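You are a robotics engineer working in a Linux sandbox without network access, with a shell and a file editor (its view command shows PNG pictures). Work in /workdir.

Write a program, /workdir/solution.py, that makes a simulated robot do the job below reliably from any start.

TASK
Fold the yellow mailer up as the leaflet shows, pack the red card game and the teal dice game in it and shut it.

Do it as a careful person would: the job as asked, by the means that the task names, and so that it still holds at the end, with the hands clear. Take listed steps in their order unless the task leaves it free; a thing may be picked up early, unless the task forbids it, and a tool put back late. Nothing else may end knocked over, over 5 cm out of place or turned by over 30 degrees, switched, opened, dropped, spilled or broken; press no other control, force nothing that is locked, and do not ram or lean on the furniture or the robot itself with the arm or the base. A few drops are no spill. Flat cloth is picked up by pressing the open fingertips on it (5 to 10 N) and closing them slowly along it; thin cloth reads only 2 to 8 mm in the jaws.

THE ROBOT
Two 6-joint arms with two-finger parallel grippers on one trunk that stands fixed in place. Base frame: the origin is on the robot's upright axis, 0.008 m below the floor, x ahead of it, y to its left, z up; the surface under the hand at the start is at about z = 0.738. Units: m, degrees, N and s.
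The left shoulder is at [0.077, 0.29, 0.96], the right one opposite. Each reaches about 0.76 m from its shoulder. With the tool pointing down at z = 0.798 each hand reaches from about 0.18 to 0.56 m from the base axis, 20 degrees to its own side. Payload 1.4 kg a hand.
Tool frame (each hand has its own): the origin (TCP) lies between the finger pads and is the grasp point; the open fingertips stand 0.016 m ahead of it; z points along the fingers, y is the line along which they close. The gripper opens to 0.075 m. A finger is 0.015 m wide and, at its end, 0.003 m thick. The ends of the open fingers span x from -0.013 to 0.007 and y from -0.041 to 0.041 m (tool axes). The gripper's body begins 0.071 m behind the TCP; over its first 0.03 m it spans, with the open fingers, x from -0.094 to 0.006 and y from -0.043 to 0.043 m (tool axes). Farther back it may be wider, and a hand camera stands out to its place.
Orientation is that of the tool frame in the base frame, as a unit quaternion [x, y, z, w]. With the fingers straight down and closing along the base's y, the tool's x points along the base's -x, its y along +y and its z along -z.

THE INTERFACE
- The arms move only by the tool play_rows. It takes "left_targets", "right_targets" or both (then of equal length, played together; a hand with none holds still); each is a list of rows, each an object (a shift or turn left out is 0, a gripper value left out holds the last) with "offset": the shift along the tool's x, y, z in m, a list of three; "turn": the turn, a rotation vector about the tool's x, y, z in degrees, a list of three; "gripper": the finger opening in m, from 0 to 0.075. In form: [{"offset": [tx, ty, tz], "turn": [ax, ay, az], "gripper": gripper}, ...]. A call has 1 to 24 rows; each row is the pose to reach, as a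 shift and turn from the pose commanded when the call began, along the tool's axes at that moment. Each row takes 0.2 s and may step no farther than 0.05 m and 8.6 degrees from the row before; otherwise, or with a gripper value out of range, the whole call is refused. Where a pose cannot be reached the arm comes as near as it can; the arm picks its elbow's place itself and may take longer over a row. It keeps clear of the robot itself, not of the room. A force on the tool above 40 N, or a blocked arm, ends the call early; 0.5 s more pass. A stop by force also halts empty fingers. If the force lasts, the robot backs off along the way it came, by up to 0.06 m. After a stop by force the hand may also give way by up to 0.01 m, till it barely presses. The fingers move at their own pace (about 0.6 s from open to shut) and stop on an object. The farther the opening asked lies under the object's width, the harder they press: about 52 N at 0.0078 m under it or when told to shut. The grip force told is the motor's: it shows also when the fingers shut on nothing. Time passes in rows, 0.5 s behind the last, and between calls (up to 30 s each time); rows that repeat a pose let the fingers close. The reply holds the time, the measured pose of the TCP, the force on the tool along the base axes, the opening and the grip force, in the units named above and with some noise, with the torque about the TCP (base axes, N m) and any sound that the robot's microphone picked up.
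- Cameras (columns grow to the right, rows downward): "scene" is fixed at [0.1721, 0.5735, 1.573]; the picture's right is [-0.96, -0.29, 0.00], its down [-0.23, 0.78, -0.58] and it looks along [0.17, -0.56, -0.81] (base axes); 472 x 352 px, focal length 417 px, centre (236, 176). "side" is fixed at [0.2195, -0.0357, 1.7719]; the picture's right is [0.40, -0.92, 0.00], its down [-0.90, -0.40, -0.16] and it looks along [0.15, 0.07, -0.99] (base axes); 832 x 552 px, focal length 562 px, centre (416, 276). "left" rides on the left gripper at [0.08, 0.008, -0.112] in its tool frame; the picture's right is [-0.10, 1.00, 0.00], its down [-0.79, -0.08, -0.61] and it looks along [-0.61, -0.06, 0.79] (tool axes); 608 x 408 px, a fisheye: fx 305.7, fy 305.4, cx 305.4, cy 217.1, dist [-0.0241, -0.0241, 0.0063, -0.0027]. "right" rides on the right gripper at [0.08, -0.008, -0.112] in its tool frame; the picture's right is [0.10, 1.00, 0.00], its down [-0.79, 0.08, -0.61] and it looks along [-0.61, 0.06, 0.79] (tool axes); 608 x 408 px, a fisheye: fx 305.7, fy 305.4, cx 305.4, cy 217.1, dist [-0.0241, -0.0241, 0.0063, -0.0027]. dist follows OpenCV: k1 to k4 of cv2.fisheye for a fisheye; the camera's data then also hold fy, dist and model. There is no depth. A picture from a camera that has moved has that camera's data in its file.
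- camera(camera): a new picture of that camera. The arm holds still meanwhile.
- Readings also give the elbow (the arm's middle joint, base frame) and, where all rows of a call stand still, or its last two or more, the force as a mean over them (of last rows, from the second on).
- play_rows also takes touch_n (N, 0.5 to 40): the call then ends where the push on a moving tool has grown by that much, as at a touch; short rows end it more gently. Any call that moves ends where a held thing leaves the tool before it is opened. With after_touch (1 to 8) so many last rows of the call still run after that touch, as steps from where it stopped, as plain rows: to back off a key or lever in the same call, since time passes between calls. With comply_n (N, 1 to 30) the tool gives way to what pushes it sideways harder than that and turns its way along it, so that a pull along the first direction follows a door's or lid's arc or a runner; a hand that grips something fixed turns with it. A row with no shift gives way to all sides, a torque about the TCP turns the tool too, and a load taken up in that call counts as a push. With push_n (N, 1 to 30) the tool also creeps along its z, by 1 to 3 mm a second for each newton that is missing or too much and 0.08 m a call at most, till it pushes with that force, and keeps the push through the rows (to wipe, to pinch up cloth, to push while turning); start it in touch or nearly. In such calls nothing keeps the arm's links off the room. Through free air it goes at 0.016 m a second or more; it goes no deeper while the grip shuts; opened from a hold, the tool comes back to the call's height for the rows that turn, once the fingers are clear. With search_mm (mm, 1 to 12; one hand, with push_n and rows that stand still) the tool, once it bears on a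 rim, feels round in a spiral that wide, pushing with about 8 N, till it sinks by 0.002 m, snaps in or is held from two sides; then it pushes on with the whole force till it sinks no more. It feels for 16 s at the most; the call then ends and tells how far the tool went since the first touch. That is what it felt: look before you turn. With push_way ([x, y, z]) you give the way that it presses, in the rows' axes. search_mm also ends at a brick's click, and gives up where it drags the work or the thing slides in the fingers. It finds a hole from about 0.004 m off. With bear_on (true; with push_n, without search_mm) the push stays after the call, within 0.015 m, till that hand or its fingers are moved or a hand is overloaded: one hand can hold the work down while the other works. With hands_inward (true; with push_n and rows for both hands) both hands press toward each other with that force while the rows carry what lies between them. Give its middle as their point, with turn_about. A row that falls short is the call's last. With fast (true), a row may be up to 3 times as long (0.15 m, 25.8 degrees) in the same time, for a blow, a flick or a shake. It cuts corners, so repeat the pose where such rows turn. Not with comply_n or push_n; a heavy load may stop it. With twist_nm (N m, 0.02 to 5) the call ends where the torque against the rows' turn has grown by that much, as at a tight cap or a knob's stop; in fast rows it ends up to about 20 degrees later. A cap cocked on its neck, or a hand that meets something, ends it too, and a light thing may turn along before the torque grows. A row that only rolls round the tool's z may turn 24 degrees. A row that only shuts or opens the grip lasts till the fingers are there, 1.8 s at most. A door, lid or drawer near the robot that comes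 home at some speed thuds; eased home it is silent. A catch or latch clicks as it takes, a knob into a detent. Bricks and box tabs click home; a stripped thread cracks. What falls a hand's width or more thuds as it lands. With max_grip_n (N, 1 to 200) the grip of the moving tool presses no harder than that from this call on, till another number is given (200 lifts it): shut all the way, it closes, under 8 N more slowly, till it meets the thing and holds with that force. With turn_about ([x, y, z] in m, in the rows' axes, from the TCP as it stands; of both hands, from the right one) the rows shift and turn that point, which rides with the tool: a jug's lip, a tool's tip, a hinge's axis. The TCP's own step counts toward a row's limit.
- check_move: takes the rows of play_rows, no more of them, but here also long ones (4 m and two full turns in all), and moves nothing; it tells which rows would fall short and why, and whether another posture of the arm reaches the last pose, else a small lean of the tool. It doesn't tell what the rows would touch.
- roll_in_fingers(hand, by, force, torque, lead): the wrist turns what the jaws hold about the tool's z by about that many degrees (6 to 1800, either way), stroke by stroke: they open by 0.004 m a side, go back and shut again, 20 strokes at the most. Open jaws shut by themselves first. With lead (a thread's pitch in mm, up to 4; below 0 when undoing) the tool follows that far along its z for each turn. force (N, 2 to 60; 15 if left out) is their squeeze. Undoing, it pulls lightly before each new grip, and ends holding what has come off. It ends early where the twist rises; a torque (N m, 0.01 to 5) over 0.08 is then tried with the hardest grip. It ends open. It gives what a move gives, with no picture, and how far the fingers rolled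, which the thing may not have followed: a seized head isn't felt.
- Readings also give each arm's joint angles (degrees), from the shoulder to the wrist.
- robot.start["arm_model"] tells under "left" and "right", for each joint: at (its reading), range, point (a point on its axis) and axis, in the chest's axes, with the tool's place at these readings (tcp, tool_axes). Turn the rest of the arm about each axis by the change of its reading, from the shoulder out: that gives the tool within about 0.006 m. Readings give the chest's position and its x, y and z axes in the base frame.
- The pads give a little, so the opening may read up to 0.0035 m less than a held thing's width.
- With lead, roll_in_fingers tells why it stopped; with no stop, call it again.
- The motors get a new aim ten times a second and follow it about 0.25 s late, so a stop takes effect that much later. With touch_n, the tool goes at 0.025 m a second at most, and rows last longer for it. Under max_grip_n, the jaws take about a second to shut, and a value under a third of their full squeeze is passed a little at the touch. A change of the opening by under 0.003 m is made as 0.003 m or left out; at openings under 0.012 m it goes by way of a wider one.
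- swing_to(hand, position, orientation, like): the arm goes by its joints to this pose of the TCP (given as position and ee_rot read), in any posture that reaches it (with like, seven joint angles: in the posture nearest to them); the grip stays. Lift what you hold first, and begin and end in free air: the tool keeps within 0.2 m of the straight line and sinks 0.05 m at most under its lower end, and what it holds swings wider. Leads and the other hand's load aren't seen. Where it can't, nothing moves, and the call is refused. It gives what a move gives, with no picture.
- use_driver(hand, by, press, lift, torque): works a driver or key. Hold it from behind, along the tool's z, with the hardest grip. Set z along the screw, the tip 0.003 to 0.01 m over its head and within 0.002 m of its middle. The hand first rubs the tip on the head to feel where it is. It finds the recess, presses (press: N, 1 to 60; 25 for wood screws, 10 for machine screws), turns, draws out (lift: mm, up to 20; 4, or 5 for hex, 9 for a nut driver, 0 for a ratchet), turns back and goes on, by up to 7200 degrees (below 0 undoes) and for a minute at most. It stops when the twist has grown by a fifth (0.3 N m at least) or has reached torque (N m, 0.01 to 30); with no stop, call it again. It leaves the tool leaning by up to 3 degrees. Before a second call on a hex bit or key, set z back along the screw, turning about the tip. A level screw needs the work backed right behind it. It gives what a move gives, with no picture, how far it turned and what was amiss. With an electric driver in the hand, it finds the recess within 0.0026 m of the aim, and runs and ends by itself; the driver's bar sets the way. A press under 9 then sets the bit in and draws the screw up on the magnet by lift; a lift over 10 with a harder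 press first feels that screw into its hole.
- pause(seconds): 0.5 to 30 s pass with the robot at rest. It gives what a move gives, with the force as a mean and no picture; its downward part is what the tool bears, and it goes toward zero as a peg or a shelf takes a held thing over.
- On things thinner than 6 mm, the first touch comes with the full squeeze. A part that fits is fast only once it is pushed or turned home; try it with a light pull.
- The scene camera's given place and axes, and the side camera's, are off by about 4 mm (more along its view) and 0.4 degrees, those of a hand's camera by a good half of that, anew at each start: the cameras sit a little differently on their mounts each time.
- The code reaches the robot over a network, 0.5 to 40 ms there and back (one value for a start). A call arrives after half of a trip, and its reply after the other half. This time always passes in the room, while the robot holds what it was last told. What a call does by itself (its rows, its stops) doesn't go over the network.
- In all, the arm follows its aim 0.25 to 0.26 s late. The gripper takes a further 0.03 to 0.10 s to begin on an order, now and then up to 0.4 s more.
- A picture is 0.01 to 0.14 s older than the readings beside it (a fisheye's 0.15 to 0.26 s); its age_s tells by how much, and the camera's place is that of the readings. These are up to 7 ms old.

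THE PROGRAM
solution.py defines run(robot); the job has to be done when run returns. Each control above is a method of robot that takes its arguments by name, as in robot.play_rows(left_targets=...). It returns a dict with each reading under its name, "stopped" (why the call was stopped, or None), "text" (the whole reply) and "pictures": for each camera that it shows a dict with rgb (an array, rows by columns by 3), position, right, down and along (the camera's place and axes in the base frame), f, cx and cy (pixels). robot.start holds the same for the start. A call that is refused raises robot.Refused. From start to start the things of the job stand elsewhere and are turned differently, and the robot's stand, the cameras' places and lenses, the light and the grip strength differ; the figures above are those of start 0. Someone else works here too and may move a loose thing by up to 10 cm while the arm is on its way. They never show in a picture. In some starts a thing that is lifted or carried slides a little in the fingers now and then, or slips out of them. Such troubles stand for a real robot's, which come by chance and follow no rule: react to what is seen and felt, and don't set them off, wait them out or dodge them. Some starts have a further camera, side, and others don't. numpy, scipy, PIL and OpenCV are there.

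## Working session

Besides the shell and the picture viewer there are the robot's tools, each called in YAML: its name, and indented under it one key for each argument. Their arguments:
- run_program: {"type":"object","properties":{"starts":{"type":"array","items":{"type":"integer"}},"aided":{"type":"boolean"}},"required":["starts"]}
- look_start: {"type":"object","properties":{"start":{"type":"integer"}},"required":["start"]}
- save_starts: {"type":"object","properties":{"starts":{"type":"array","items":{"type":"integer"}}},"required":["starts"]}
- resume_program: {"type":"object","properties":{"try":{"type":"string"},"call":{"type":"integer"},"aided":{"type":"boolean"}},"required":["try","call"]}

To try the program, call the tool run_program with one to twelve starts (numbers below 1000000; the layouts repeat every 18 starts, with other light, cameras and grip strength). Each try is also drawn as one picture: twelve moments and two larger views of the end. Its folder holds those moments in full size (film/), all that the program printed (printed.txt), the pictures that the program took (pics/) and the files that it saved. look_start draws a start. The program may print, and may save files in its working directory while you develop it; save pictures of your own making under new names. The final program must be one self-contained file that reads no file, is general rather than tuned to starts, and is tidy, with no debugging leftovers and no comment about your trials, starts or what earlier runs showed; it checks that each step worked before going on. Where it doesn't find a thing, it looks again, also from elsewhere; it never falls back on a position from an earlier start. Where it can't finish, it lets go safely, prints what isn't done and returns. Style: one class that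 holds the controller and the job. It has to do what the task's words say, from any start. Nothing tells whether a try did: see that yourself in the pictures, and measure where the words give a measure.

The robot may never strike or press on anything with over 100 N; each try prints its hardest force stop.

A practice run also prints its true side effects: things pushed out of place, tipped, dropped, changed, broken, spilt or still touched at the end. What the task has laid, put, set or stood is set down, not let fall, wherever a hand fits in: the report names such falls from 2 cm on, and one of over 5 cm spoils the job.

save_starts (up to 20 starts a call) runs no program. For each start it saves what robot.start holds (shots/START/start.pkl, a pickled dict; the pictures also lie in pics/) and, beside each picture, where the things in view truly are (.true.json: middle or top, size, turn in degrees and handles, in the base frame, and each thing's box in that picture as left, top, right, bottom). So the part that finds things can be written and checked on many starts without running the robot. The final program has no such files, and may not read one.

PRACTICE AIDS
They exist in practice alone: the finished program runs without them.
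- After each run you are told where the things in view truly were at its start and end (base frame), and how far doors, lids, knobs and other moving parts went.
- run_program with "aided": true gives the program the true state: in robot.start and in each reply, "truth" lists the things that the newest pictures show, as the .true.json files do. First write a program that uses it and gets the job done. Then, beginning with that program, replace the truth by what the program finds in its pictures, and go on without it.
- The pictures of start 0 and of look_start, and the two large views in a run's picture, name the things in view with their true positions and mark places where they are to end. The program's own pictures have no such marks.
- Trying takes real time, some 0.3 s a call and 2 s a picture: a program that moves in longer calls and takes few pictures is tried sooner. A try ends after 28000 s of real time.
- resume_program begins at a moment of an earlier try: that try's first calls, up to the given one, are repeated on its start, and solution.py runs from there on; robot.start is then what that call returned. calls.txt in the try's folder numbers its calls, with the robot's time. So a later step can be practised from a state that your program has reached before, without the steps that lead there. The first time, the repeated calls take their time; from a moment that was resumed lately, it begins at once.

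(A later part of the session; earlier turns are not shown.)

```bash
cd /workdir && cat src/p2_ctl.py
```

```text
class MailerJob:
    """Controller, perception and the steps of the job."""

    def __init__(self, robot):
        self.robot = robot
        self.reading = robot.start
        self.error = {side: ARM_ERROR.copy() for side in HAND}
        self.lag = {side: np.array([-JOINT_LAG, JOINT_LAG]) for side in HAND}
        self.heading = {side: np.zeros(6) for side in HAND}
        self.command = {side: self.read_tool(side) for side in HAND}
        self.aim = {side: self.read_joints(side) for side in HAND}
        self.gap = {side: OPEN for side in HAND}
        self.gripping = set()
        self.pad = {side: 0.0 for side in HAND}
        self.force = {side: np.zeros(3) for side in HAND}
        self.strain = {side: np.zeros(6) for side in HAND}
        self.state = np.r_[0, 0, TABLE_GUESS, np.zeros(len(NAMES))]

    # ---- Readings and motion

    @property
    def frame(self):
        return mailer_frame(self.state)

    def read_tool(self, side):
        axes = Rotation.from_quat(self.reading[HAND[side] + '_ee_rot']).as_matrix()
        return pose(axes, 1000 * np.asarray(self.reading[HAND[side] + '_position']))

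    def read_joints(self, side):
        return arm_joints(side, self.read_tool(side))

    def read_gap(self, side):
        return 1000 * self.reading[HAND[side] + '_width']

    def give(self, side):
        """How far each joint is held back from its command by more than its own friction."""
        return arm_joints(side, self.command[side]) - self.read_joints(side) - self.friction(side)

    def friction(self, side):
        share = (self.heading[side] + 1) / 2
        return (1 - share) * self.lag[side][0] + share * self.lag[side][1]

    def tool(self, side):
        return true_tool(side, self.read_joints(side) - FLEX * self.give(side), self.error[side])

    def where(self, side, finger=0.0):
        """The waypoint at which a hand truly is."""
        return waypoint_of(side, self.frame, self.tool(side), self.read_gap(side), finger)

    def target(self, side, finger=0.0):
        """The waypoint to which a hand was last sent."""
        tool = true_tool(side, self.aim[side], self.error[side])
        return waypoint_of(side, self.frame, tool, self.gap[side], finger, self.force[side])

    def felt(self, side):
        """The force with which a hand pushes, along its waypoint's axes, from how far its joints give way."""
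        give = self.give(side)
        doubt = 0.3 + 0.1 * np.abs(give)
        yielding = np.degrees(levers(side, self.read_joints(side), self.pad[side]) / JOINT_STIFFNESS[:, None])
        force = np.linalg.lstsq(yielding / doubt[:, None], give / doubt, rcond=None)[0]
        return force @ self.frame[:3, :3] * [1, side, 1]

    def swing(self, side, point):
        """Go to a waypoint in free air by an absolute command, after which the commanded pose is known."""
        self.aim[side] = joints_for(side, tool_at(side, self.frame, point), self.error[side])
        tool = self.command[side] = arm_chain(side, self.aim[side])[0]
        self.heading[side] = np.zeros(6)
        self.reading = self.robot.swing_to(hand=HAND[side], position=(tool[:3, 3] / 1000).tolist(),
                                           orientation=Rotation.from_matrix(tool[:3, :3]).as_quat().tolist())

    def go(self, paths, step=25.0, **options):
        """Lead the hands through their waypoints together, by at most step mm a row."""
        count = max(map(len, paths.values()))
        paths = {side: np.array([self.target(side, path[0][7]), *path, *[path[-1]] * (count - len(path))])
                 for side, path in paths.items()}
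        rows = {side: [] for side in paths}
        for leg in np.diff(list(paths.values()), axis=1).swapaxes(0, 1):
            length = np.linalg.norm(leg[:, :3], axis=1) + np.abs(leg[:, 6]) / 2 + 2 * np.linalg.norm(leg[:, 8:], axis=1)
            count = int(max(length.max() / step, np.linalg.norm(leg[:, 3:6], axis=1).max() / 6)) + 1
            for change, (side, path) in zip(leg, paths.items()):
                start = rows[side][-1] if rows[side] else path[0]
                rows[side] += [start + change * (k + 1) / count for k in range(count)]
        return self.play({side: [self.lead(side, row) for row in rows[side]] for side in rows}, **options)

    def lead(self, side, point):
        """The command for a waypoint: each soft joint is sent on by what the push and its friction hold it back."""
        joints = joints_for(side, tool_at(side, self.frame, point), self.error[side])
        joints = np.clip(joints, JOINT_RANGE[0] + [2, 2, 18, 2, 3, 2], JOINT_RANGE[1] - 2)
        force = self.frame[:3, :3] @ (point[8:] * [1, side, 1])
        self.pad[side] = point[6] * point[7] / 2
        strain = (1 + FLEX) * np.degrees(levers(side, joints, self.pad[side]) @ force / JOINT_STIFFNESS)
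        change = joints + strain - self.aim[side] - self.strain[side]
        self.heading[side] = np.clip(self.heading[side] + change / 0.12, -1, 1)
        self.aim[side], self.strain[side], self.gap[side], self.force[side] = joints, strain, point[6], point[8:]
        joints = joints + strain + self.friction(side)
        return arm_chain(side, np.clip(joints, JOINT_RANGE[0] + 1, JOINT_RANGE[1] - 1))[0], point[6]

    def play(self, plan, **options):
        """Send lists of (pose, gap) to the arms."""
        rows = {side: [(self.command[side], None)] for side in plan}
        for entries in zip(*plan.values()):
            steps = [difference(tool, rows[side][-1][0]) for side, (tool, _) in zip(plan, entries)]
            count = int(max(max(np.linalg.norm(s[:3]) / 48, np.linalg.norm(s[3:]) / 8.4) for s in steps)) + 1
            for side, step, (_, gap) in zip(plan, steps, entries):
                start = rows[side][-1][0]
                rows[side] += [(nudged(start, step * (k + 1) / count), gap) for k in range(count)]
        for first in range(1, max(map(len, rows.values())), 24):
            targets = {}
            for side in plan:
                back = np.linalg.inv(self.command[side])
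                steps = [(difference(back @ tool, np.eye(4)), gap) for tool, gap in rows[side][first:first + 24]]
                targets[HAND[side] + '_targets'] = [
                    {'offset': (s[:3] / 1000).tolist(), 'turn': s[3:].tolist(),
                     'gripper': 0.0 if side in self.gripping else float(np.clip(gap, 0, OPEN)) / 1000}
                    for s, gap in steps]
                self.command[side] = rows[side][first + len(steps) - 1][0]
            self.reading = self.robot.play_rows(**targets, **options)
            if self.reading['stopped'] or 'out of reach' in self.reading['text']:
                raise RuntimeError('a move ended early')

    def grip(self, force, *sides):
        """Shut the fingers with this force, and keep them pressing until let_go."""
        self.gripping |= set(sides)
        self.play({side: [(self.command[side], 0.0)] * 4 for side in sides}, max_grip_n=force)
        self.gap.update({side: self.read_gap(side) for side in sides})

    def learn_lag(self, side, trust):
        """After a move through free air, note by how much each joint has stayed behind its command."""
        behind = np.clip(arm_joints(side, self.command[side]) - self.read_joints(side), -2.5, 2.5)
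        for way, lag in zip((-1, 1), self.lag[side]):
            lag += trust * (behind - lag) * (way * self.heading[side] > 0.9)

    def settle(self, *sides, within=1.2):
        """In free air, creep up on the last waypoint until the fingertips are there."""
        for _ in range(3):
            plan = {}
            for side in sides:
                if np.linalg.norm((self.where(side) - self.target(side))[:3]) > within:
                    self.learn_lag(side, 0.8)
                    missing = self.aim[side] - self.read_joints(side)
                    self.heading[side] = np.where(np.abs(missing) > 0.08, np.sign(missing), self.heading[side])
                    plan[side] = [self.lead(side, self.target(side))]
            if not plan:
                break
            self.play(plan)

    def bend(self, side, path, first, last, back=None, stride=12.0):
        """Push a panel along path(angle), a stride at a time, harder while the finger lags; then ease it back.

        Gives False if the finger stalls or comes off the path.
        """
        angles = np.linspace(first, last, 150)
        points = np.array([path(angle) for angle in angles])
        along = np.r_[0, np.cumsum(np.linalg.norm(np.diff(points[:, :3], axis=0), axis=1))]
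        ways, push, done, stalls = unit(np.gradient(points[:, :3], axis=0)), 0.0, 0.0, 0
        while done < along[-1] - 2 and stalls < 6:
            goal = np.abs(along - done - stride).argmin()
            self.go({side: [points[goal] + pushing(*push * ways[goal])]}, step=7)
            offsets = self.where(side, points[goal, 7])[:3] - points[:, :3]
            nearest = np.linalg.norm(offsets, axis=1).argmin()
            reached = along[nearest] + offsets[nearest] @ ways[nearest]
            if np.linalg.norm(np.cross(offsets[nearest], ways[nearest])) > 18:
                break
            push = np.clip(push + 0.1 * (along[goal] - reached) + 0.3 * stalls, -4, 5)
            done, stalls = max(done, reached), (stalls + 1) * (reached < done + 1)
        if back is not None:
            retreat = np.linspace(angles[nearest], min(back, (first + angles[nearest]) / 2), 7)
            self.go({side: [unloaded(path(angle)) for angle in retreat]}, step=15)
        return done > along[-1] - 6

    def land(self, points):
        """Lower fingertips gently onto their waypoints, and only then press."""
        self.go({side: [unloaded(point) + at(0, 0, 35)] for side, point in points.items()})
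        self.go({side: [unloaded(point) + at(0, 0, 7)] for side, point in points.items()}, step=9)
        self.settle(*points, within=2.5)
        self.go({side: [unloaded(point), point] for side, point in points.items()}, step=8)

    def rise(self, *sides, height=40.0):
        """Stop pushing and lift the fingertips straight up."""
        here = {side: unloaded(self.target(side)) for side in sides}
        self.go({side: [point, point + at(0, 0, height)] for side, point in here.items()}, step=15)

    def hover(self, points, height=90.0):
        self.go({side: [np.r_[point[:2], height, unloaded(point)[3:]]] for side, point in points.items()})
```

```bash
cd /workdir && cat src/p4_job.py && cat src/dev.py && cat e10.py && cat fake.py && cat opt.py && cat show.sh && cat build.py
```

```text
    # ---- The job

    def find_blank(self):
        """Look down on the table from one place after another until the flat blank is found."""
        for side in HAND:
            self.swing(side, at(390, 150, 240, tilt=15, pitch=15, gap=OPEN))
        for ahead, across in ((390, 0), (450, 0), (390, 110), (390, -110)):
            self.state[:4] = 0, 0, TABLE_GUESS, 0
            self.go({side: [at(ahead, 140 + side * across, 230, tilt=15, pitch=15, gap=OPEN)] for side in HAND})
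            views = {side: self.shoot(side) for side in HAND}
            self.state = self.search_table(views.values(), self.state)
            sightings = [(side, self.sight_blank(view)) for side, view in views.items()]
            if all(one for _, one in sightings):
                self.fit_arms(sightings)
                return sightings
        raise RuntimeError('the flat mailer was not found')

    def calibrate(self):
        """View the flat blank from several sides to learn where each hand truly is."""
        for _ in range(3):
            sightings, views = self.find_blank(), {side: [] for side in HAND}
            centre = [np.clip(self.state[0], 310, 390), np.clip(self.state[1], -70, 70), self.state[2]]
            for point in (at(130, 130, 110, 5, 20, 0, OPEN), at(60, 110, 100, 45, 25, -25, OPEN),
                          at(20, 140, 90, 10, 5, 65, OPEN), at(90, 110, 110, 60, 5, 75, OPEN),
                          at(10, 120, 70, 35, 15, 30, OPEN), at(110, 140, 80, 30, 0, -20, OPEN)):
                self.go({side: [waypoint_of(side, self.frame, tool_at(side, pose(origin=centre), point), OPEN)]
                         for side in HAND})
                for side in HAND:
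                    self.learn_lag(side, 0.3)
                    views[side].append(self.shoot(side))
                    sightings.append((side, self.sight_blank(views[side][-1])))
            sightings = [(side, one) for side, one in sightings if one]
            misfit = self.fit_arms(sightings, [(side, tip) for side in HAND for tip in self.sight_fingers(views[side])])
            if len(sightings) >= 12 and misfit.max() < 4:
                return
        raise RuntimeError('the hands could not be calibrated on the blank')

    def hold(self, side, point=None):
        """Pin the mailer to the table, by the middle of its floor unless another place is given."""
        self.pin = standing(at(25, 30, CARD, 42, 20, 90, force=-20 * Z) if point is None else point)
        self.hover({side: self.pin})
        self.land({side: self.pin})

    def nick(self, side, anchor, width, angle):
        """Get a panel off the table: one finger stands on its crease, the other nips its edge and carries it up."""
        lean = at(0, 0, 0, pitch=1) if anchor[7] > 0 else at(0, 0, 0, tilt=1)
        anchor = standing(anchor) + 4.5 * lean + at(0, 0, 0, gap=width + 16, force=(0.1 * anchor[4], 0, -10))
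        self.hover({side: anchor})
        self.land({side: anchor})
        self.play({side: [(self.command[side], width + 2)] * 2}, max_grip_n=15)
        anchor[:2], anchor[6], anchor[8:] = self.where(side, anchor[7])[:2], width + 2, 1.7 * anchor[8:]
        self.gap[side] = anchor[6]
        self.go({side: [anchor]})
        self.grip(15, side)
        self.go({side: [anchor - angle * lean]}, step=5)
        self.go({side: [anchor - 16 * lean]})
        self.gripping.clear()
        self.go({side: [unloaded(anchor) - 16 * lean + at(0, 0, 0, gap=12)]}, max_grip_n=200)
        self.rise(side, height=50)

    def slide(self, goal):
        """Drag the mailer to another place and turn (x, y, yaw) with two fingertips on its floor."""
        press = standing(at(25, 62, CARD, 30, 0, 50, force=-8 * Z))
        self.hover(dict.fromkeys(HAND, press))
        self.land(dict.fromkeys(HAND, press))
        grips = {side: np.r_[self.where(side)[:2], press[2:]] for side in HAND}
        self.state[[0, 1, 3]] = goal
        for _ in range(4):
            ways = {side: (grip - self.where(side))[:2] for side, grip in grips.items()}
            if max(map(np.linalg.norm, ways.values())) < 4:
                break
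            drags = {side: pushing(*3.5 * unit(way)) for side, way in ways.items()}
            self.go({side: [np.r_[self.target(side)[:8], press[8:]] + drags[side], grips[side] + drags[side]]
                     for side in HAND}, step=8)
        self.rise(*HAND)

    def lift_lid(self, side):
        """Bend one wing up, and with a finger under it raise the lid and the back wall halfway."""
        self.hold(-side, at(190, 25, CARD, 25, 34, force=-15 * Z))
        self.nick(side, 'wing', standing(at(197, 131.5, 0, 12, 34, gap=50, finger=1)), Y, 3.7)
        fork = standing(at(195, 100, 3, 57, 20, gap=50, finger=1))
        self.go({side: [fork + at(0, 48, 22), fork + at(0, 38, 3), fork]}, step=9)
        self.go({side: [np.r_[self.where(side, 1)[:2], fork[2:]]]})
        self.rise(-side)
        self.land({-side: standing(at(-15, 20, CARD, 40, 25, 90, force=-17 * Z))})
        self.bend(side, lambda a: swung(fork + pushing(0, -0.5, 2.2 * ramp(a, 0, 25)), 'back', a, 0.3), 0, 95, 36, 22)
        self.go({side: [swung(fork + at(0, 55, 20), 'back', 36, 0.3)]}, step=15)
        self.rise(-side)

    def crease_back(self, side):
        """Press the back wall so far over the floor that it springs back to upright, and lean the lid away."""
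        def behind(a, across=50.0):
            radius, tilt, pitch = blend(a, {70: (110, 68, 0), 110: (62, 55, -3), 130: (48, 45, -8)})
            effort = np.interp(a, (rest, rest + 45, 130, 143), (0, 210, 210, 480)) / radius
            force = effort * (Z - 0.5 * ramp(a, 60, 80) * X)
            return swung(at(HALF_DEPTH + radius, across, -6, tilt, pitch, force=force), 'back', a)

        def astride(a, across=62.0, gap=4.0):
            point = swung(at(0, 0, 0, 72, 0, 90), 'back', -90, 1)
            point = at(215, across, CARD / 2, *point[3:6], gap, force=-2.2 * ramp(-a, 0, 12) * Z)
            return swung(swung(point, 'lid', a, 1), 'back', 145, 1)

        rest, flap = self.state[FOLD['back']], at(20, 186, CARD, 38, 0, 90, OPEN, force=-22 * Z)
        self.hold(-side, flap)
        self.hover({side: behind(rest - 16, 165)})
        self.go({side: [behind(rest - 16, 165), behind(rest - 16)]}, step=15)
        if not self.bend(side, behind, rest - 16, 146, stride=16):
            raise RuntimeError('the back wall would not fold')
        self.rise(-side, height=85)
        self.go({-side: [astride(3, 165, 55), astride(3, 62, 55), astride(0)]}, step=15)
        self.bend(-side, astride, 0, -68, stride=22)
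        self.go({-side: [unloaded(astride(*way)) for way in ((-45, 62, 4), (-30, 62, 50), (-30, 165, 50))]}, step=15)
        self.hold(-side, flap)
        self.go({side: [swung(at(HALF_DEPTH + 42, across, -6, 55, -8), 'back', a)
                        for a, across in ((130, 55), (110, 70), (95, 85), (85, 175))]}, step=12)
        self.rise(-side)

    def crease_front(self, side):
        """Bend the front wall so far over the floor that it springs back to upright."""
        def against(a):
            upright = ramp(a, 15, 85)
            effort = np.interp(a, (rest, rest + 25, 128, 140), (0, 4, 4, 9))
            force = effort * (Z + X * np.tan(np.radians(np.clip(85 - a, 12, 55))))
            point = swung(at(-123 + 8 * upright, 26, -3 * upright, 45, 12, 90, force=force), 'front', a)
            return point + at(-4, 0, -3) * (1 - upright)

        rest = max(self.state[FOLD['front']], 11)
        self.hover({side: against(rest) + at(-14, 0, 0)})
        self.go({side: [against(rest) + at(-14, 0, 14), against(rest) + at(-10, 0, 0), against(rest)]}, step=10)
        self.bend(side, against, rest, 142, 78, 10)
        self.go({side: [self.target(side) + at(-10, 0, 40)]})

    def crease_back_ear(self, side):
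        """Bend a back ear far in, in two strokes, so that it stays along the floor's edge."""
        def against(a):
            flat = at(78, EAR_HINGE + 46, -5, force=1.5 * ramp(a, rest, rest + 15) * Z)
            return swung(swung(flat, 'back ear', a), 'back', 85)

        rest = self.state[FOLD['back ear', side]]
        if rest < 40:
            self.stroke(side, lambda a: against(a) + at(0, 0, 0, *blend(a, {0: (42, -8), 45: (50, -3), 100: (48, 30)})),
                        rest - 14, 105, 50)
            rest = 50
        self.stroke(side, lambda a: against(a) + at(0, 0, 0, np.interp(a, (90, 150), (38, 45)), 22, 90), rest - 20, 170, 70)

    def crease_front_ear(self, side):
        """Bend a front ear far in with one finger, while the other one backs the wall."""
        def against(a):
            flat = at(-79 - 5 * ramp(a, 20, 80), EAR_HINGE + 45, -3.5, force=1.5 * ramp(a, rest, rest + 15) * Z)
            point = swung(swung(flat, 'front ear', a), 'front', 87)
            gap = max(point[0] + np.interp(a, (100, 140), (80, 69)), 0)
            tilt, pitch = blend(a, {10: (34, 16), 65: (45, 7), 160: (47, 3)})
            return point + at(3 - 6 * ramp(a, 0, 180), 0, 0, tilt, pitch, 90, gap, 1)

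        rest = self.state[FOLD['front ear', side]]
        self.stroke(side, against, rest - 20, 170, 65)

    def stroke(self, side, path, first, last, back):
        """Reach in from the side, bend a panel along its path, and leave upward and outward."""
        self.hover({side: path(first) + at(0, 45, 0)})
        self.go({side: [path(first) + at(0, 45, 15), path(first)]}, step=12)
        self.bend(side, path, first, last, back, 16)
        self.go({side: [self.target(side) + at(0, 50, 50)]})

    def roll_wall(self, side):
        """Raise a side wall, roll its inner half over the ears and pinch the two halves together."""
        def against(a):
            effort = np.interp(a, (0, 25, 90, 105), (0.5, 1.8, 2.0, 4))
            point = at(-4, 203, -3 * ramp(-a, -200, -90), force=effort * (Z - np.interp(a, (20, 50), (0.9, 0.2)) * Y))
            over = max(a - 90, 0) / 2
            point = swung(swung(swung(point, 'inner', over), 'top', over), 'outer', min(a, 90))
            tilt, pitch = blend(a, {40: (54, 0), 110: (52, 18), 180: (36, 25), 225: (15, 26), 260: (0, 26)})
            gap = ramp(a, 70, 150) * max(99 - point[1], 50 * (a < 180)) / np.cos(np.radians(tilt))
            return point + at(0, 0, 0, tilt, pitch, 0, gap, -1)

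        under = standing(np.r_[-4, 204, 1, against(0)[3:]])
        self.hover({side: under + at(0, 18, 0)}, 50)
        self.go({side: [under + at(0, 18, 14), under + at(0, 16, 1), under + pushing(v=-2)]}, step=8)
        if not self.bend(side, against, 3, 240):
            raise RuntimeError('a side wall would not roll over')
        self.go({side: [at(-4, 90.5, 19, 0, 26, 0, 22), at(-4, 90.5, 19, 0, 26), at(-4, 90.5, 19, 0, 26)]}, step=5)
        self.go({side: [at(-4, 90.5, 19, 0, 26, 0, 30), at(-40, 90.5, 90, 0, 26, 0, 30)]}, step=12)


import re, pickle, base64, builtins, time, traceback, zlib
np.set_printoptions(suppress=True, precision=1, linewidth=200)
AB={'right outer wall':('outer',-1),'right wall top':('top',-1),'right inner wall':('inner',-1),'left outer wall':('outer',1),'left wall top':('top',1),'left inner wall':('inner',1),'front wall':'front','back wall':'back','left front ear':('front ear',1),'right front ear':('front ear',-1),'left back ear':('back ear',1),'right back ear':('back ear',-1),'lid':'lid','left lid wing':('wing',1),'right lid wing':('wing',-1),'tuck flap':'tuck'}
def short(n): return n if isinstance(n,str) else ('L' if n[1]>0 else 'R')+''.join(w[0] for w in n[0].split())
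def log(*a):
    with open('log.txt','a') as f: builtins.print(re.sub(r'(?<=\S) +',' ',re.sub(r'\[ +','[',' '.join(map(str,a)))),file=f)
def true_angles(r): return {AB[t['name'][14:]]:t['now'] for t in r.get('truth',[]) if 'now' in t and t['name'][14:] in AB}
def true_thing(r,n): return next((t for t in r.get('truth',[]) if t['name']==n),None)
class Counted:
    def __init__(s,robot,n=0): s.r=robot; s.n=n; s.start=robot.start; s.Refused=robot.Refused; s.last=robot.start
    def __getattr__(s,k):
        def f(**kw):
            s.n+=1; o=s.last=getattr(s.r,k)(**kw)
            if o.get('stopped'): log('  STOP',s.n,o['stopped'])
            for key in o:
                if not any(w in key for w in('position','ee_rot','force','moment','width','joint','elbow','chest','time','text','stopped','pictures','truth','taken','stops so')): log('  KEY',s.n,key,str(o[key])[:400])
            return o
        return f
class Dev(MailerJob):
    VERB=False; prev={}
    def __init__(s,robot,saved=None):
        MailerJob.__init__(s,Counted(robot)); s.shots=[]; s.marks={}; s.tag=''
        if saved:
            d=pickle.loads(zlib.decompress(base64.b64decode(saved))); s.robot.n=d.pop('n'); s.__dict__.update(d)
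    def mark(s,name):
        d={k:v for k,v in s.__dict__.items() if k not in('robot','reading','shots','marks','views')}; d['n']=s.robot.n
        s.marks[name]=(s.robot.n,base64.b64encode(zlib.compress(pickle.dumps(d)))); pickle.dump(s.marks,open('marks.pkl','wb')); s.tag=name
        log('== MARK',name,'call',s.robot.n,'t',s.reading['time'],s.truth())
    def truth(s,changes=False):
        r=s.robot.last; m=true_thing(r,'yellow mailer'); A=true_angles(r); d={short(k):f'={A[k]+.001:.0f}' for k in NAMES if k in A}
        if m: d['M']=f"{np.round(np.array(m['centre'])*1000).astype(int)} {m['yaw']+90:.0f}"+(f" tilt{m['tilt']}" if m['tilt'] else '')
        o=' '.join(k+v for k,v in d.items() if v!=(Dev.prev.get(k,'=0') if changes else '=0')); Dev.prev.update(d); return o
    def note(s,tag,*sides,finger=0):
        log(tag,*[f"{HAND[h][0]}{s.where(h,finger)[:3]} e{(s.where(h,finger)-s.target(h,finger))[:3]} g{s.read_gap(h):.1f}" for h in sides],s.truth())
    def shoot(s,side):
        v=MailerJob.shoot(s,side)
        s.shots.append(dict(side=side,tag=s.tag,n=s.robot.n,lens=v['lens'],reading={k:x for k,x in s.reading.items() if k not in('pictures','text')},truth=s.robot.last.get('truth'),state=s.state.copy(),error={k:x.copy() for k,x in s.error.items()}))
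        return v
    def fit_arms(s,x,f=()):
        t=time.process_time(); m=MailerJob.fit_arms(s,x,f); log('fit',m,s.state[:4],len(f))
        if len(x)>2: log('  L',s.error[1],'\n  R',s.error[-1])
        return m
    def tlook(s,subject=(10,0,30),eye=(-120,240,270)):
        s.go({h:[viewpoint(eye,subject)] for h in HAND},step=40); V=[]
        for h in HAND:
            s.learn_lag(h,.2); V.append(s.shoot(h))
            for k,a in true_angles(s.robot.last).items(): s.state[FOLD[k]]=a
        sp=np.zeros(20); sp[[0,1,3,4,5]]=20,20,8,8,8
        st,res=s.align(V,s.state,sp,np.r_[1.5,1.5,1.5,.3,.3,.3],(30,20,12,8,5,3,3)); log('look',st[:6],'d',(st-s.state)[[0,1,3]],'%.2f %d'%s.agreement(res),s.truth()); s.state=st; s.agree=s.agreement(res)[0]
    def go(s,paths,step=25.,**kw):
        o=MailerJob.go(s,paths,step,**kw)
        if s.VERB:
            log(f' {s.robot.n}',*[f"{HAND[h][0]}{np.round(s.where(h,p[-1][7])[:3]).astype(int)} e{np.round((s.where(h,p[-1][7])-p[-1])[:3]).astype(int)} F{s.felt(h)} g{s.read_gap(h):.0f}" for h,p in paths.items()],s.truth(True))
        return o
    trace=[]
    def play(s,plan,**kw):
        o=MailerJob.play(s,plan,**kw)
        for h in plan: Dev.trace.append(dict(n=s.robot.n,h=h,ok=o,rows=np.array([arm_joints(h,t) for t,_ in plan[h]]),q=s.read_joints(h),aim=s.aim[h].copy(),force=s.force[h].copy(),head=s.heading[h].copy(),tag=s.tag,ft=s.reading[HAND[h]+'_ft_force']))
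        return o
    def steps(s,side,path,tag='',**kw):
        for p in path:
            s.go({side:[p]},**kw); s.note(f'  {tag}',side,finger=p[7])
def run(robot):
    j=Dev(robot,SAVED); j.tag=TAG
    try: experiment(j)
    except Exception: log(traceback.format_exc())
    log('END t',j.reading['time'],'calls',j.robot.n,j.truth())
    pickle.dump(Dev.trace,open('trace.pkl','wb')); pickle.dump(j.shots,open('shots.pkl','wb'))
def both(*p): return {h:list(p) for h in HAND}
def tframe(j):
    m=true_thing(j.robot.last,'yellow mailer'); j.state[:2]=np.array(m['centre'][:2])*1000; j.state[3]=m['yaw']+90
def guess(j,**k):
    for n in NAMES:
        if short(n) in k: j.state[FOLD[n]]=k[short(n)]
def chk(j,tag,low,**k):
    j.VERB=False; guess(j,**k); j.tlook(); j.mark(tag); j.VERB=True
    assert min(j.state[FOLD[n]] for n in NAMES if short(n)==list(k)[0])>=low and j.agree>.6
def experiment(j):
    W=-1; j.VERB=True; T=['front','back','flap','ears','wall']; k=T.index(j.tag)
    if k<1: j.crease_back(W); chk(j,'back',60,back=84,lid=-30)
    if k<2:
        j.VERB=False; j.go({-W:[at(-20,260,150,25,10,60,OPEN)]}); j.nick(W,at(-10,151,CARD,0,17,0,0,-1),56,44); chk(j,'flap',9,Ri=13)
    if k<3:
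        j.VERB=False; j.hold(-W); j.VERB=True; j.crease_back_ear(W); guess(j,Rbe=86); j.crease_front_ear(W); j.rise(-W,height=80); chk(j,'ears',60,Rbe=86,Rfe=88)
    if k<4:
        j.VERB=False; j.hold(-W); j.VERB=True; j.roll_wall(W); j.rise(-W,height=80); chk(j,'wall',70,Ro=90,Rt=90,Ri=90)
"""fake.py exp.py try mark : dry run, prints per call the least hand-hand clearance (commanded) and joint/keep-out margin"""
import sys,os
from dry import *
import core,inspect
SKIP=dict(crease_back_ear=['back ear'],crease_front_ear=['front ear'],roll_wall=['outer','top','inner','front ear','back ear'])
def allpts(side,T,gap): return carry(T,np.vstack(list(clouds(side,gap).values())))
def between(T,g):
    A,B=allpts(1,T[1],g[1]),allpts(-1,T[-1],g[-1]); a,b=armpts(1,arm_joints(1,T[1])),armpts(-1,arm_joints(-1,T[-1])); tB,tb=cKDTree(B),cKDTree(b)
    return min(tB.query(A)[0].min(),tB.query(a)[0].min()-38,tb.query(A)[0].min()-38,tb.query(a)[0].min()-76)
class Fake(Dev):
    agree=1; THR=20
    def read_tool(s,side): return arm_chain(side,s.aim[side])[0] if hasattr(s,'aim') else tool_at(side,np.eye(4),at(300,130,990))
    def read_gap(s,side): return s.gap[side]
    def give(s,side): return np.zeros(6)
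    def mark(s,n): print('mark',n)
    def learn_lag(s,*a): pass
    true={1:[],-1:[]}; CTHR=8
    def lead(s,h,p): s.true[h].append((tool_at(h,s.frame,p),p[6])); return Dev.lead(s,h,p)
    def tlook(s,subject=(10,0,30),eye=(-120,240,270)): s.go({h:[viewpoint(eye,subject)] for h in HAND},step=40)
    def play(s,plan,**kw):
        s.robot.n+=1; d=[];m=[]
        for k in range(len(next(iter(plan.values())))):
            for h in plan: s.command[h]=plan[h][k][0]; m.append(jmargin(h,s.command[h])[0])
            if k%2==0 or k==len(plan[h])-1: d.append(between(s.command,s.gap))
        m=np.min(m,0); fn={f.function for f in inspect.stack(0)}
        for h in plan:
            skip=['floor']
            if fn&{'crease_back','lift_lid'}: skip+=[n for n in NAMES if hangs_on(n,'back')]
            if 'crease_front' in fn: skip+=[n for n in NAMES if hangs_on(n,'front')]
            for f,ns in SKIP.items():
                if f in fn: skip+=[n if n in PANELS else (n,h) for n in ns]
            keep=~np.isin(LAB,[NAMES.index(n) for n in skip]); C=card(s.state); keep&=C[:,2]>s.state[2]+5; w=(99,)
            t=cKDTree(np.vstack([C[keep],[0,0,0]])); lb=np.r_[LAB[keep],0]
            for k,(T,g) in list(enumerate(s.true[h]))[::-2]:
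                L=np.vstack(list(clouds(h,g).values())); P=carry(T,L[L[:,2]<-5]); e,i=t.query(P); A=armpts(h,arm_joints(h,T)); ea,ia=t.query(A); B=carry(T,L[L[:,2]<-40])
                w=min(w,(e.min()-1.5,short(NAMES[lb[i[e.argmin()]]]),k),(ea.min()-35,'arm-'+short(NAMES[lb[ia[ea.argmin()]]]),k),(B[:,2].min()-s.state[2]-8,'table',k))
            if w[0]<s.CTHR: print('call',s.robot.n,HAND[h],'card %.0f %s row %d'%w,[f for f in fn if f in dir(MailerJob) and f not in('go','play')],np.round(s.target(h)[:7]).astype(int))
            s.true[h]=[]
        if min(d)<s.THR or m.min()<5: print('call',s.robot.n,'hands %.0f at %d/%d'%(min(d),np.argmin(d),len(d)),'margin %.0f'%m.min(),'bsepyrC'[m.argmin()],*[np.round(s.target(h)[:7]).astype(int) for h in plan])
        return True
class R:
    start=__import__('collections').defaultdict(float); Refused=Exception
    def pause(s,**k): return {'time':0}
def fake(run=None,mark=None):
    return Fake(R(),pickle.load(open(f'runs/{run}/marks.pkl','rb'))[mark][1] if run else None)
core.log=lambda *a:None
import collections
def true_angles(r): return collections.defaultdict(lambda:90)
if __name__=='__main__':
    j=fake(*sys.argv[2:4]); j.tag=sys.argv[3]; log=core.log; tframe=lambda j:None
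    if len(sys.argv)>4: Fake.THR=float(sys.argv[4])
    exec(open(sys.argv[1]).read()); experiment(j)
def gapto(side,p,st,skip=('floor',)):
    T=tool_at(side,mailer_frame(st),p); keep=~np.isin(LAB,[NAMES.index(n) for n in skip]); t=cKDTree(card(st)[keep])
    return min(t.query(allpts(side,T,p[6]))[0].min(),t.query(armpts(side,arm_joints(side,T)))[0].min()-33)-1.5
def cmd(j,side,p): j.heading[side][:]=0; return j.lead(side,p)[0]
"""orientation search: best(point,state,other,...)"""
from fake import *
import itertools
def score(p,tree,st,other=None,places=((385,-35),(385,35),(420,-35),(420,35)),slope=.22,ot=None):
    T=tool_at(1,mailer_frame(st),p); L=np.vstack(list(clouds(1,p[6]).values()))[::2]; P=carry(T,L); far=16-L[:,2]
    need=np.minimum(16,slope*far); k=far>14
    d,i=tree.query(P[k]); c=(d-1.5)/need[k]; o={'card':c.min()}
    loc=carry(np.linalg.inv(mailer_frame(st)),P[k]); o['low']=((loc[:,2]-np.where(np.abs(loc[:,1])>225,25,0))/need[k]).min()
    m=[];a=[]
    for x,y in places:
        sh=np.r_[x-st[0],y-st[1],0]; mm,q=jmargin(1,pose(origin=sh)@T); m.append(mm.min()); a.append(tree.query(armpts(1,q)-sh)[0].min()-35)
    o['joint']=min(m)/12; o['arm']=min(a)/18
    if ot is not None: o['other']=min(ot[0].query(P)[0].min(),ot[1].query(P)[0].min()-38,ot[1].query(armpts(1,arm_joints(1,T)))[0].min()-76,ot[0].query(armpts(1,arm_joints(1,T)))[0].min()-38)/20
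    return o
def setup(st,other):
    ot=None
    if other is not None:
        T=tool_at(-1,mailer_frame(st),other); ot=cKDTree(allpts(-1,T,other[6])),cKDTree(armpts(-1,arm_joints(-1,T)))
    return cKDTree(card(st)),ot
def rate(p,st,other=None,**k):
    tree,ot=setup(st,other); o=score(p,tree,st,ot=ot,**k); print(np.round(p[:7]).astype(int),' '.join(f'{a}{b:.1f}' for a,b in o.items()))
def best(p,st,other=None,tilts=range(0,71,10),pitches=range(-30,51,10),yaws=range(-45,136,15),n=3,**k):
    tree,ot=setup(st,other); R=[]
    for o in itertools.product(tilts,pitches,yaws):
        q=p.copy(); q[3:6]=o; s=score(q,tree,st,ot=ot,**k); R.append((min(s.values()),o,min(s,key=s.get)))
    R.sort(reverse=True); print(np.round(p[:3]).astype(int),' '.join(f'{o}:{s:.1f}{w}' for s,o,w in R[:n]))
d=$(./last.sh); cut -c1-${1:-170} $d/log.txt; python - <<P
import cv2,glob
f=cv2.imread('$d/film.png'); cv2.imwrite('v/end.png',f[600:]); cv2.imwrite('v/film.png',f)
P
"""build.py exp.py [try mark]  -> solution.py (dev);  build.py final"""
import sys,glob,pickle
core=''.join(open(f).read() for f in sorted(glob.glob('/workdir/src/p*.py')))
open('/workdir/core.py','w').write(core+open('/workdir/src/dev.py').read())
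if len(sys.argv)>1 and sys.argv[1]=='final':
    open('/workdir/solution.py','w').write(core.rstrip()+'\n\n\ndef run(robot):\n    MailerJob(robot).run()\n')
elif len(sys.argv)>1:
    saved=None
    if len(sys.argv)>2:
        n,saved=pickle.load(open(f'/workdir/runs/{sys.argv[2]}/marks.pkl','rb'))[sys.argv[3]]; print('resume',sys.argv[2],'call',n)
    open('/workdir/solution.py','w').write(core+open('/workdir/src/dev.py').read()+f'SAVED={saved!r}\nTAG={(sys.argv[3:]+[""])[0]!r}\n'+open(sys.argv[1]).read())
```

```bash
cd /workdir && cat src/p3_vis.py && cat dry.py ed.py fr.py offl.py
```

```text
    # ---- Seeing the mailer

    def shoot(self, side):
        """A picture from a hand camera, with its corrected pose, its yellow parts and the robot masked out."""
        lens = self.robot.camera(camera=HAND[side])['pictures'][HAND[side]]
        given = pose(np.c_[lens['right'], lens['down'], lens['along']], 1000 * np.asarray(lens['position']))
        given[:3, :3] = Rotation.from_matrix(given[:3, :3]).as_matrix()
        mount = np.linalg.inv(self.read_tool(side)) @ given
        view = {'lens': lens, 'mount': mount, 'joints': self.read_joints(side),
                'pose': self.tool(side) @ nudged(mount, self.error[side][11:])}
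        red, green, blue = cv2.split(cv2.GaussianBlur(lens['rgb'].astype(np.float32), (0, 0), 0.8) + 4)
        view['colours'] = red, green, blue
        view['yellow'] = ramp(1 - blue / green, 0.4, 0.52) * ramp(green / red, 0.55, 0.63)
        view['chroma'] = green - blue
        view['shade'] = np.log(red + green)
        view['hidden'] = self.robot_mask(view, side)
        return view

    def robot_mask(self, view, owner):
        """Where the hands and the other arm stand in a hand camera's picture, or its lens shows nothing."""
        lens = view['lens']
        mask = np.ones(lens['rgb'].shape[:2], np.uint8)
        cv2.circle(mask, (int(lens['cx']), int(lens['cy'])), int(0.94 * lens['f']), 0, -1)
        for side in HAND:
            parts = hand_parts(side, self.read_gap(side))
            parts = [carry(self.tool(side), part) for part in (parts[:-1] if side == owner else parts)]
            if side != owner:
                joints = arm_chain(side, self.read_joints(side))[1]
                joints.append(joints[-1] + 85 * unit((joints[-1] - joints[0]) * [1, 1, 0]))
                around = 52 * np.r_[np.eye(3), -np.eye(3)]
                parts += [np.r_[a + around, b + around] for a, b in zip(joints, joints[1:])]
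            for part in parts:
                points = (part[:, None] + part[None]).reshape(-1, 3) / 2
                points = points[unit(points - view['pose'][:3, 3]) @ view['pose'][:3, 2] > 0.1]
                if len(points):
                    cv2.fillConvexPoly(mask, cv2.convexHull(project(view, points).astype(np.int32)), 1)
        return cv2.dilate(mask, np.ones((17, 17), np.uint8)).astype(np.float32)

    @staticmethod
    def visible_rims(view, poses, chosen=slice(None)):
        """The samples of the panels' rims that should show as edges in a view."""
        panel, eye = RIM_PANEL[chosen], view['pose'][:3, 3]
        axes = poses[panel, :3, :3]
        place = np.einsum('nij,nj->ni', axes, RIM_PLACE[chosen]) + poses[panel, :3, 3]
        outward, face = np.einsum('nij,nj->ni', axes, RIM_OUTWARD[chosen]), axes[:, :, 2]
        across = unit(np.cross(place - eye, np.cross(face, outward)))
        across *= np.sign((across * outward).sum(1, keepdims=True))
        distance = np.linalg.norm(place - eye, axis=1)
        inner, inner_reach = first_hit(poses, eye, unit(place - 2 * across - eye))
        outer, outer_reach = first_hit(poses, eye, unit(place + 3.5 * across - eye))
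        parallel = np.abs((poses[outer, :3, 2] * face).sum(1)) > 0.9
        keep = (inner == panel) & ((outer < 0) | (~parallel & (outer_reach > distance - 8)))
        place = place + face * np.sign(((eye - place) * face).sum(1, keepdims=True)) * CARD / 2
        pixel = project(view, place)
        keep &= sample(view['hidden'], pixel, 1.0) < 0.5
        place, across, pixel = place[keep], across[keep], pixel[keep]
        along = unit(project(view, place + np.cross(face, outward)[keep]) - pixel)
        normal = along[:, ::-1] * [1, -1]
        scale = ((project(view, place + across) - pixel) * normal).sum(1)
        return {'panel': panel[keep], 'place': place, 'across': across, 'pixel': pixel, 'scale': np.abs(scale),
                'normal': normal * np.sign(scale)[:, None], 'outline': outer[keep] < 0}

    @staticmethod
    def edge_strength(view, rims, span):
        """How much like the expected edge the picture looks at each half pixel across each rim sample."""
        offsets = np.arange(-span - 3, span + 3.1, 0.5)
        pixels = rims['pixel'][:, None] + offsets[:, None] * rims['normal'][:, None]
        yellow, chroma, shade = (sample(view[key], pixels) for key in ('yellow', 'chroma', 'shade'))
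        seen = sample(view['hidden'], pixels, 1.0) < 0.5
        inside, outside = yellow[:, :-12], yellow[:, 12:]
        drop = (chroma[:, 3:-9] - chroma[:, 9:-3]) / (np.maximum(chroma, 0).max(1, keepdims=True) + 10)
        outline = np.maximum(drop, 0) * inside * (1 - outside)
        inner = np.tanh(5 * np.abs(shade[:, 3:-9] - shade[:, 9:-3])) * inside * outside
        return offsets[6:-6], np.where(rims['outline'][:, None], outline, inner) * seen[:, :-12] * seen[:, 12:]

    def align(self, views, state, spread, slack, spans):
        """Fit the mailer's state, and the views' poses, to the edges in the pictures.

        spread and slack say how far the state and a view's pose may be off; spans are the pixels searched
        in each pass. Gives the state, and for each view its fitted pose, that pose's weight and the rims.
        """
        free = np.flatnonzero(spread)
        prior = 1 / np.r_[spread[free], np.tile(slack, len(views))] ** 2
        change, fitted, results = np.zeros(len(prior)), state.copy(), []
        for span in spans:
            poses, pivots, axes = panel_poses(fitted)
            rows, misses, weights, results = [], [], [], []
            for k, view in enumerate(views):
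                own = slice(len(free) + 6 * k, len(free) + 6 * k + 6)
                view = dict(view, pose=nudged(view['pose'], change[own]))
                rims = self.visible_rims(view, poses)
                offsets, strength = self.edge_strength(view, rims, span)
                best = (strength * np.exp(-0.5 * (offsets / span) ** 2)).argmax(1)
                near = strength ** 2 * (np.abs(offsets - offsets[best][:, None]) < 1.1) + 1e-12
                rims['miss'] = near @ offsets / near.sum(1)
                rims['found'] = strength[np.arange(len(best)), best] > 0.25
                push = rims['across'] * rims['scale'][:, None]
                swings = np.radians(np.einsum('npi,ni->np', np.cross(axes, rims['place'][:, None] - pivots), push))
                row = np.zeros((len(push), len(prior)))
                row[:, :len(free)] = np.c_[push, swings * MOVED_BY[rims['panel']]][:, free]
                row[:, own] = -np.c_[push, np.radians(np.cross(rims['place'] - view['pose'][:3, 3], push))]
                rows.append(row)
                misses.append(rims['miss'])
                weights.append(rims['found'] * np.where(rims['outline'], 0.5, 0.1))
                results.append({'own': own, 'rims': rims})
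            rows, misses, weights = np.vstack(rows), np.concatenate(misses), np.concatenate(weights)
            step = np.zeros(len(prior))
            for width in span * np.array([0.6, 0.4, 0.25, 0.25]):
                weighted = rows.T * weights / (1 + ((misses - rows @ step) / width) ** 2) ** 2 * min(1, 5 / span)
                step = np.linalg.solve(weighted @ rows + np.diag(prior), weighted @ misses - prior * change)
            change += step
            fitted[free] = state[free] + change[:len(free)]
            for view, result in zip(views, results):
                own = result['own']
                result.update(pose=nudged(view['pose'], change[own]), weight=weighted[own] @ rows[:, own])
        return fitted, results

    @staticmethod
    def agreement(results, panels=None, within=1.5):
        """The share of the expected edge samples that lie on an edge in the pictures, and their number."""
        hits = []
        for rims in (result['rims'] for result in results):
            counted = rims['outline'] if panels is None else np.isin(rims['panel'], [NAMES.index(p) for p in panels])
            hits += list((rims['found'] & (np.abs(rims['miss']) < within))[counted])
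        return sum(hits) / max(len(hits), 1), sum(hits)

    def search_table(self, views, state):
        """Place the mailer, folded as in state, where the pictures show yellow over the table."""
        cell = 6.0
        grid = np.stack(np.meshgrid(np.arange(-200, 1000, cell), np.arange(-750, 750, cell), [state[2]],
                                    indexing='ij'), -1)[:, :, 0]
        evidence = np.zeros(grid.shape[:2], np.float32)
        for view in views:
            pixels = project(view, grid)
            evidence += (2 * sample(view['yellow'], pixels) - 1) * (sample(view['hidden'], pixels, 1.0) < 0.5)
        patch = np.stack(np.meshgrid(*[np.arange(-52, 53) * cell] * 2, [0.0], indexing='ij'), -1)[:, :, 0]
        best, found = -np.inf, state.copy()
        for yaw in range(-180, 180, 3):
            flat = np.clip(patch @ turn(Z, yaw) * 2 + 640, 0, 1279).astype(int)
            shape = (CHART[flat[..., 0], flat[..., 1]] >= 0).astype(np.float32)
            _, score, _, (column, row) = cv2.minMaxLoc(cv2.matchTemplate(evidence, shape, cv2.TM_CCORR))
            if score > best:
                best, found[:3], found[3] = score, grid[row + 52, column + 52], yaw
        return found

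    def sight_blank(self, view):
        """The camera's pose as the flat blank's outline tells it, or None if that outline isn't seen."""
        _, results = self.align([view], self.state, np.zeros(len(self.state)), np.r_[25, 25, 25, 5, 5, 5],
                                (45, 45, 35, 25, 18, 12, 8, 5, 3, 3))
        share, count = self.agreement(results)
        if share < 0.6 or count < 70:
            return None
        floor = np.diag([0.7, 0.7, 0.7, 0.17, 0.17, 0.17]) ** 2
        doubt = np.linalg.inv(results[0]['weight'] + 1e-6 * np.eye(6)) + floor
        return {'joints': view['joints'], 'mount': view['mount'], 'weight': np.linalg.cholesky(np.linalg.inv(doubt)).T,
                'seen': np.linalg.inv(self.frame) @ results[0]['pose']}

    @staticmethod
    def sight_fingers(views):
        """A corner of each open fingertip, and the pixel where it shows in the hand's own pictures."""
        zoom, view, found = 4, dict(views[0], pose=views[0]['mount']), []
        chroma = np.mean([one['chroma'] for one in views], 0)
        for jaw in (1, -1):
            outline = np.array([(6, 37.7, 16), (6, 40.4, 16), (6, 43.8, -6), (-27, 37.8, -6), (-5, 37.8, 16)])
            pixels = project(view, outline * [1, jaw, 1])
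            shape = np.ones((24 * zoom, 28 * zoom), np.float32)
            cv2.fillPoly(shape, [np.round((pixels - pixels[0] + [14, 8]) * zoom).astype(np.int32)], 0)
            window = cv2.resize(cv2.getRectSubPix(chroma, (80, 80), pixels[0].tolist()), None, fx=zoom, fy=zoom)
            _, score, _, place = cv2.minMaxLoc(cv2.matchTemplate(window, shape, cv2.TM_CCOEFF_NORMED))
            if score > 0.85:
                found.append((view, outline[0] * [1, jaw, 1], pixels[0] + (np.array(place) + 0.5) / zoom - [26, 32]))
        return found

    def fit_arms(self, sightings, fingertips=()):
        """Find both arms' errors and the blank's place from the cameras' poses over the blank."""
        def unpack(x):
            return {side: ARM_ERROR + part * ARM_SPREAD for side, part in zip(HAND, np.split(x[4:], 2))}

        def misfit(x):
            error, frame, out = unpack(x), mailer_frame(x), [x[4:]]
            for side, (view, corner, pixel) in fingertips:
                out.append((project(dict(view, pose=nudged(view['mount'], error[side][11:])), corner) - pixel) / 0.5)
            for side, one in sightings:
                camera = true_tool(side, one['joints'], error[side]) @ nudged(one['mount'], error[side][11:])
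                out.append(one['weight'] @ difference(camera, frame @ one['seen']))
            return np.concatenate(out)

        start = np.concatenate([self.state[:4]] + [(self.error[side] - ARM_ERROR) / ARM_SPREAD for side in HAND])
        result = least_squares(misfit, start, method='lm', ftol=1e-4)
        self.state[:4], self.error = result.x[:4], unpack(result.x)
        return np.sqrt(np.mean(result.fun[-6 * len(sightings):].reshape(-1, 6) ** 2, axis=1))

"""dry run of motion code: reach and clearance of every row"""
from core import *
from scipy.spatial import cKDTree
def cloud(part,n=4):
    t=np.linspace(0,1,n)[:,None,None,None]; return np.unique(np.round((part[:,None]*t+part[None]*(1-t)).reshape(-1,3),1),axis=0)
_C={}
def clouds(side,gap):
    k=(side,round(gap/5))
    if k not in _C:
        P=hand_parts(side,k[1]*5); st=np.linspace([-15,side*4,-105],[70,side*7,-118],8)
        f=np.vstack([cloud(p,5) for p in P[:6]])
        _C[k]=dict(tip=f[f[:,2]>=-8],fin=f[f[:,2]<-8],body=np.vstack([cloud(P[6],7),cloud(P[7],5)]),cam=np.vstack([cloud(P[8],3),st]))
    return _C[k]
g=np.stack(np.meshgrid(np.arange(-126,304,3.),np.arange(-219,220,3.),[1.5],indexing='ij'),-1).reshape(-1,3)
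lab=CHART[(g[:,0]*2+640).astype(int),(g[:,1]*2+640).astype(int)]; FLAT=np.vstack([g[lab>=0],RIM_PLACE]); LAB=np.r_[lab[lab>=0],RIM_PANEL]
def card(state):
    P=panel_poses(state)[0]; return np.einsum('nij,nj->ni',P[LAB,:3,:3],FLAT)+P[LAB,:3,3]
def mk(x=360,y=0,yaw=0,z=732,**a):
    s=np.r_[x,y,z,yaw,np.zeros(16)]
    for n in NAMES[1:]:
        k=short(n)
        s[FOLD[n]]=a.get(k,a.get(k[1:],0) if not isinstance(n,str) else 0)
    return s
def armpts(side,q):
    p=arm_chain(side,q)[1]; r=unit(np.cross(np.cross(p[3]-p[2],Z) if 0 else turn(Z,-side*q[0])@Y,p[2]-p[3]))
    return np.vstack([np.linspace(p[1],p[2],8),np.linspace(p[2],p[3],3),np.linspace(p[3],p[3]+80*r,3)])
def jmargin(side,T):
    q=arm_joints(side,T); m=np.minimum(q-JOINT_RANGE[0]-[0,0,14,0,0,0],JOINT_RANGE[1]-q); miss=np.linalg.norm(arm_chain(side,q)[0][:3,3]-T[:3,3])
    if miss>.1: m[2]=-miss
    A=armpts(side,q); d=np.linalg.norm(np.c_[np.maximum(A[:,0]-165,0),np.maximum(A[:,2]-870,0)],axis=1).min()-38
    c=clouds(side,0); A=carry(T,np.vstack([c['body'],c['cam']])); d=min(d,np.maximum(A[:,0]-165,A[:,2]-870).min())
    return np.r_[m,d],q
def clear(side,point,state,other=None):
    F=mailer_frame(state); T=tool_at(side,F,point); tree=cKDTree(card(state)); o=''
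    C={k:carry(T,v) for k,v in clouds(side,point[6]).items()}
    for k,v in C.items():
        d,i=tree.query(v); a=d.argmin(); o+=f' {k}:{d[a]-1.5:.0f}{short(NAMES[LAB[i[a]]])}'
    m,q=jmargin(side,T); A=armpts(side,q); d,i=tree.query(A); o+=f' arm:{d.min()-38:.0f}'
    o+=f" low:{min(C[k][:,2].min() for k in('fin','body','cam'))-state[2]:.0f}/{A[:,2].min()-38-state[2]:.0f}"
    if other is not None:
        T2=tool_at(-side,F,other); t2=cKDTree(carry(T2,np.vstack(list(clouds(-side,other[6]).values())))); B=armpts(-side,arm_joints(-side,T2)); al=np.vstack(list(C.values()))
        o+=f" other:{min(t2.query(al)[0].min(),t2.query(A)[0].min()-38,cKDTree(B).query(al)[0].min()-38,cKDTree(B).query(A)[0].min()-76):.0f}"
    print(np.round(point[:7]).astype(int),o,'q',np.round(q).astype(int))
def reach(name,path,xs=(280,320,360,400,440),ys=(-60,0,60),z=730):
    o=f'{name:10s}'
    for x in xs:
        o+=f' |{x}:'
        for y in ys:
            m=np.min([jmargin(1,tool_at(1,mailer_frame(mk(x,y,0,z)),p))[0] for p in path],0); o+=f" {m.min():3.0f}{'absepyrC'[1:][m.argmin()]}"
    print(o)
import re
def rep(f,name,new):
    s=open(f).read()
    if f'    def {name}(' not in s: open(f,'w').write(s+new.strip('\n')+'\n\n'); return
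    i=s.index(f'    def {name}('); m=re.search(r'\n    (def |@|# ----)',s[i+5:]); k=i+5+m.start()+1 if m else len(s)
    open(f,'w').write(s[:i]+new.strip('\n')+'\n\n'+s[k:] if new else s[:i]+s[k:])
def sub(f,a,b):
    s=open(f).read(); assert s.count(a)==1,(s.count(a),a); open(f,'w').write(s.replace(a,b))
P1,P2,P3,P4,DEV='src/p1_head.py','src/p2_ctl.py','src/p3_vis.py','src/p4_job.py','src/dev.py'
"""fr.py [run dir] i j k ... : crop of film moments -> v/fr.png"""
import sys,glob,cv2,numpy as np,subprocess
a=sys.argv[1:]; d=a.pop(0) if a and not a[0].lstrip('-').isdigit() else subprocess.getoutput('./last.sh')
F=sorted(glob.glob(d+'/film/*')); print([f.split('/')[-1] for f in F] if not a else '')
I=[cv2.imread(F[int(i)]) for i in a]
if I:
    h,w=I[0].shape[:2]; I=[i[int(h*.2):int(h*.85),int(w*.2):int(w*.8)] for i in I]; print(h,w)
    while len(I)>3 and len(I)%3: I.append(I[0]*0)
    cv2.imwrite('v/fr.png',np.vstack([np.hstack(I[k:k+3]) for k in range(0,len(I),3)]))
"""offline helpers: replay saved shots, fake robot with reach/clearance checks"""
from core import *
import core
class Fake:
    Refused=RuntimeError
    def __init__(s,reading=None,lens=None): s.start=reading; s.lens=lens
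    def camera(s,camera): return {'pictures':{camera:s.lens}}
def replay(sh):
    j=MailerJob(Fake(sh['reading'],sh['lens'])); j.state=sh['state'].copy(); j.error=sh['error']
    return j,j.shoot(sh['side'])
def draw(view,state,res=None,scale=1):
    im=np.ascontiguousarray(view['lens']['rgb'][...,::-1]).copy(); im[view['hidden']>.5]=im[view['hidden']>.5]*.7+(40,0,0)
    im=cv2.resize(im,None,fx=scale,fy=scale,interpolation=cv2.INTER_CUBIC)
    r=res['rims'] if res else MailerJob.visible_rims(view,panel_poses(state)[0])
    for i,p in enumerate(r['pixel']):
        ok=res is None or (r['found'][i] and abs(r['miss'][i])<2)
        cv2.circle(im,tuple(((p+.5)*scale).astype(int).tolist()),1,((0,255,0) if r['outline'][i] else (255,0,0)) if ok else (0,0,255),-1)
    return im
def sheet(ims,cols,name='v/m.png',scale=1):
    ims=list(ims); ims+=[ims[0]*0]*(-len(ims)%cols)
    o=np.vstack([np.hstack(ims[i:i+cols]) for i in range(0,len(ims),cols)]); cv2.imwrite('/workdir/'+name,cv2.resize(o,None,fx=scale,fy=scale,interpolation=cv2.INTER_AREA))
```

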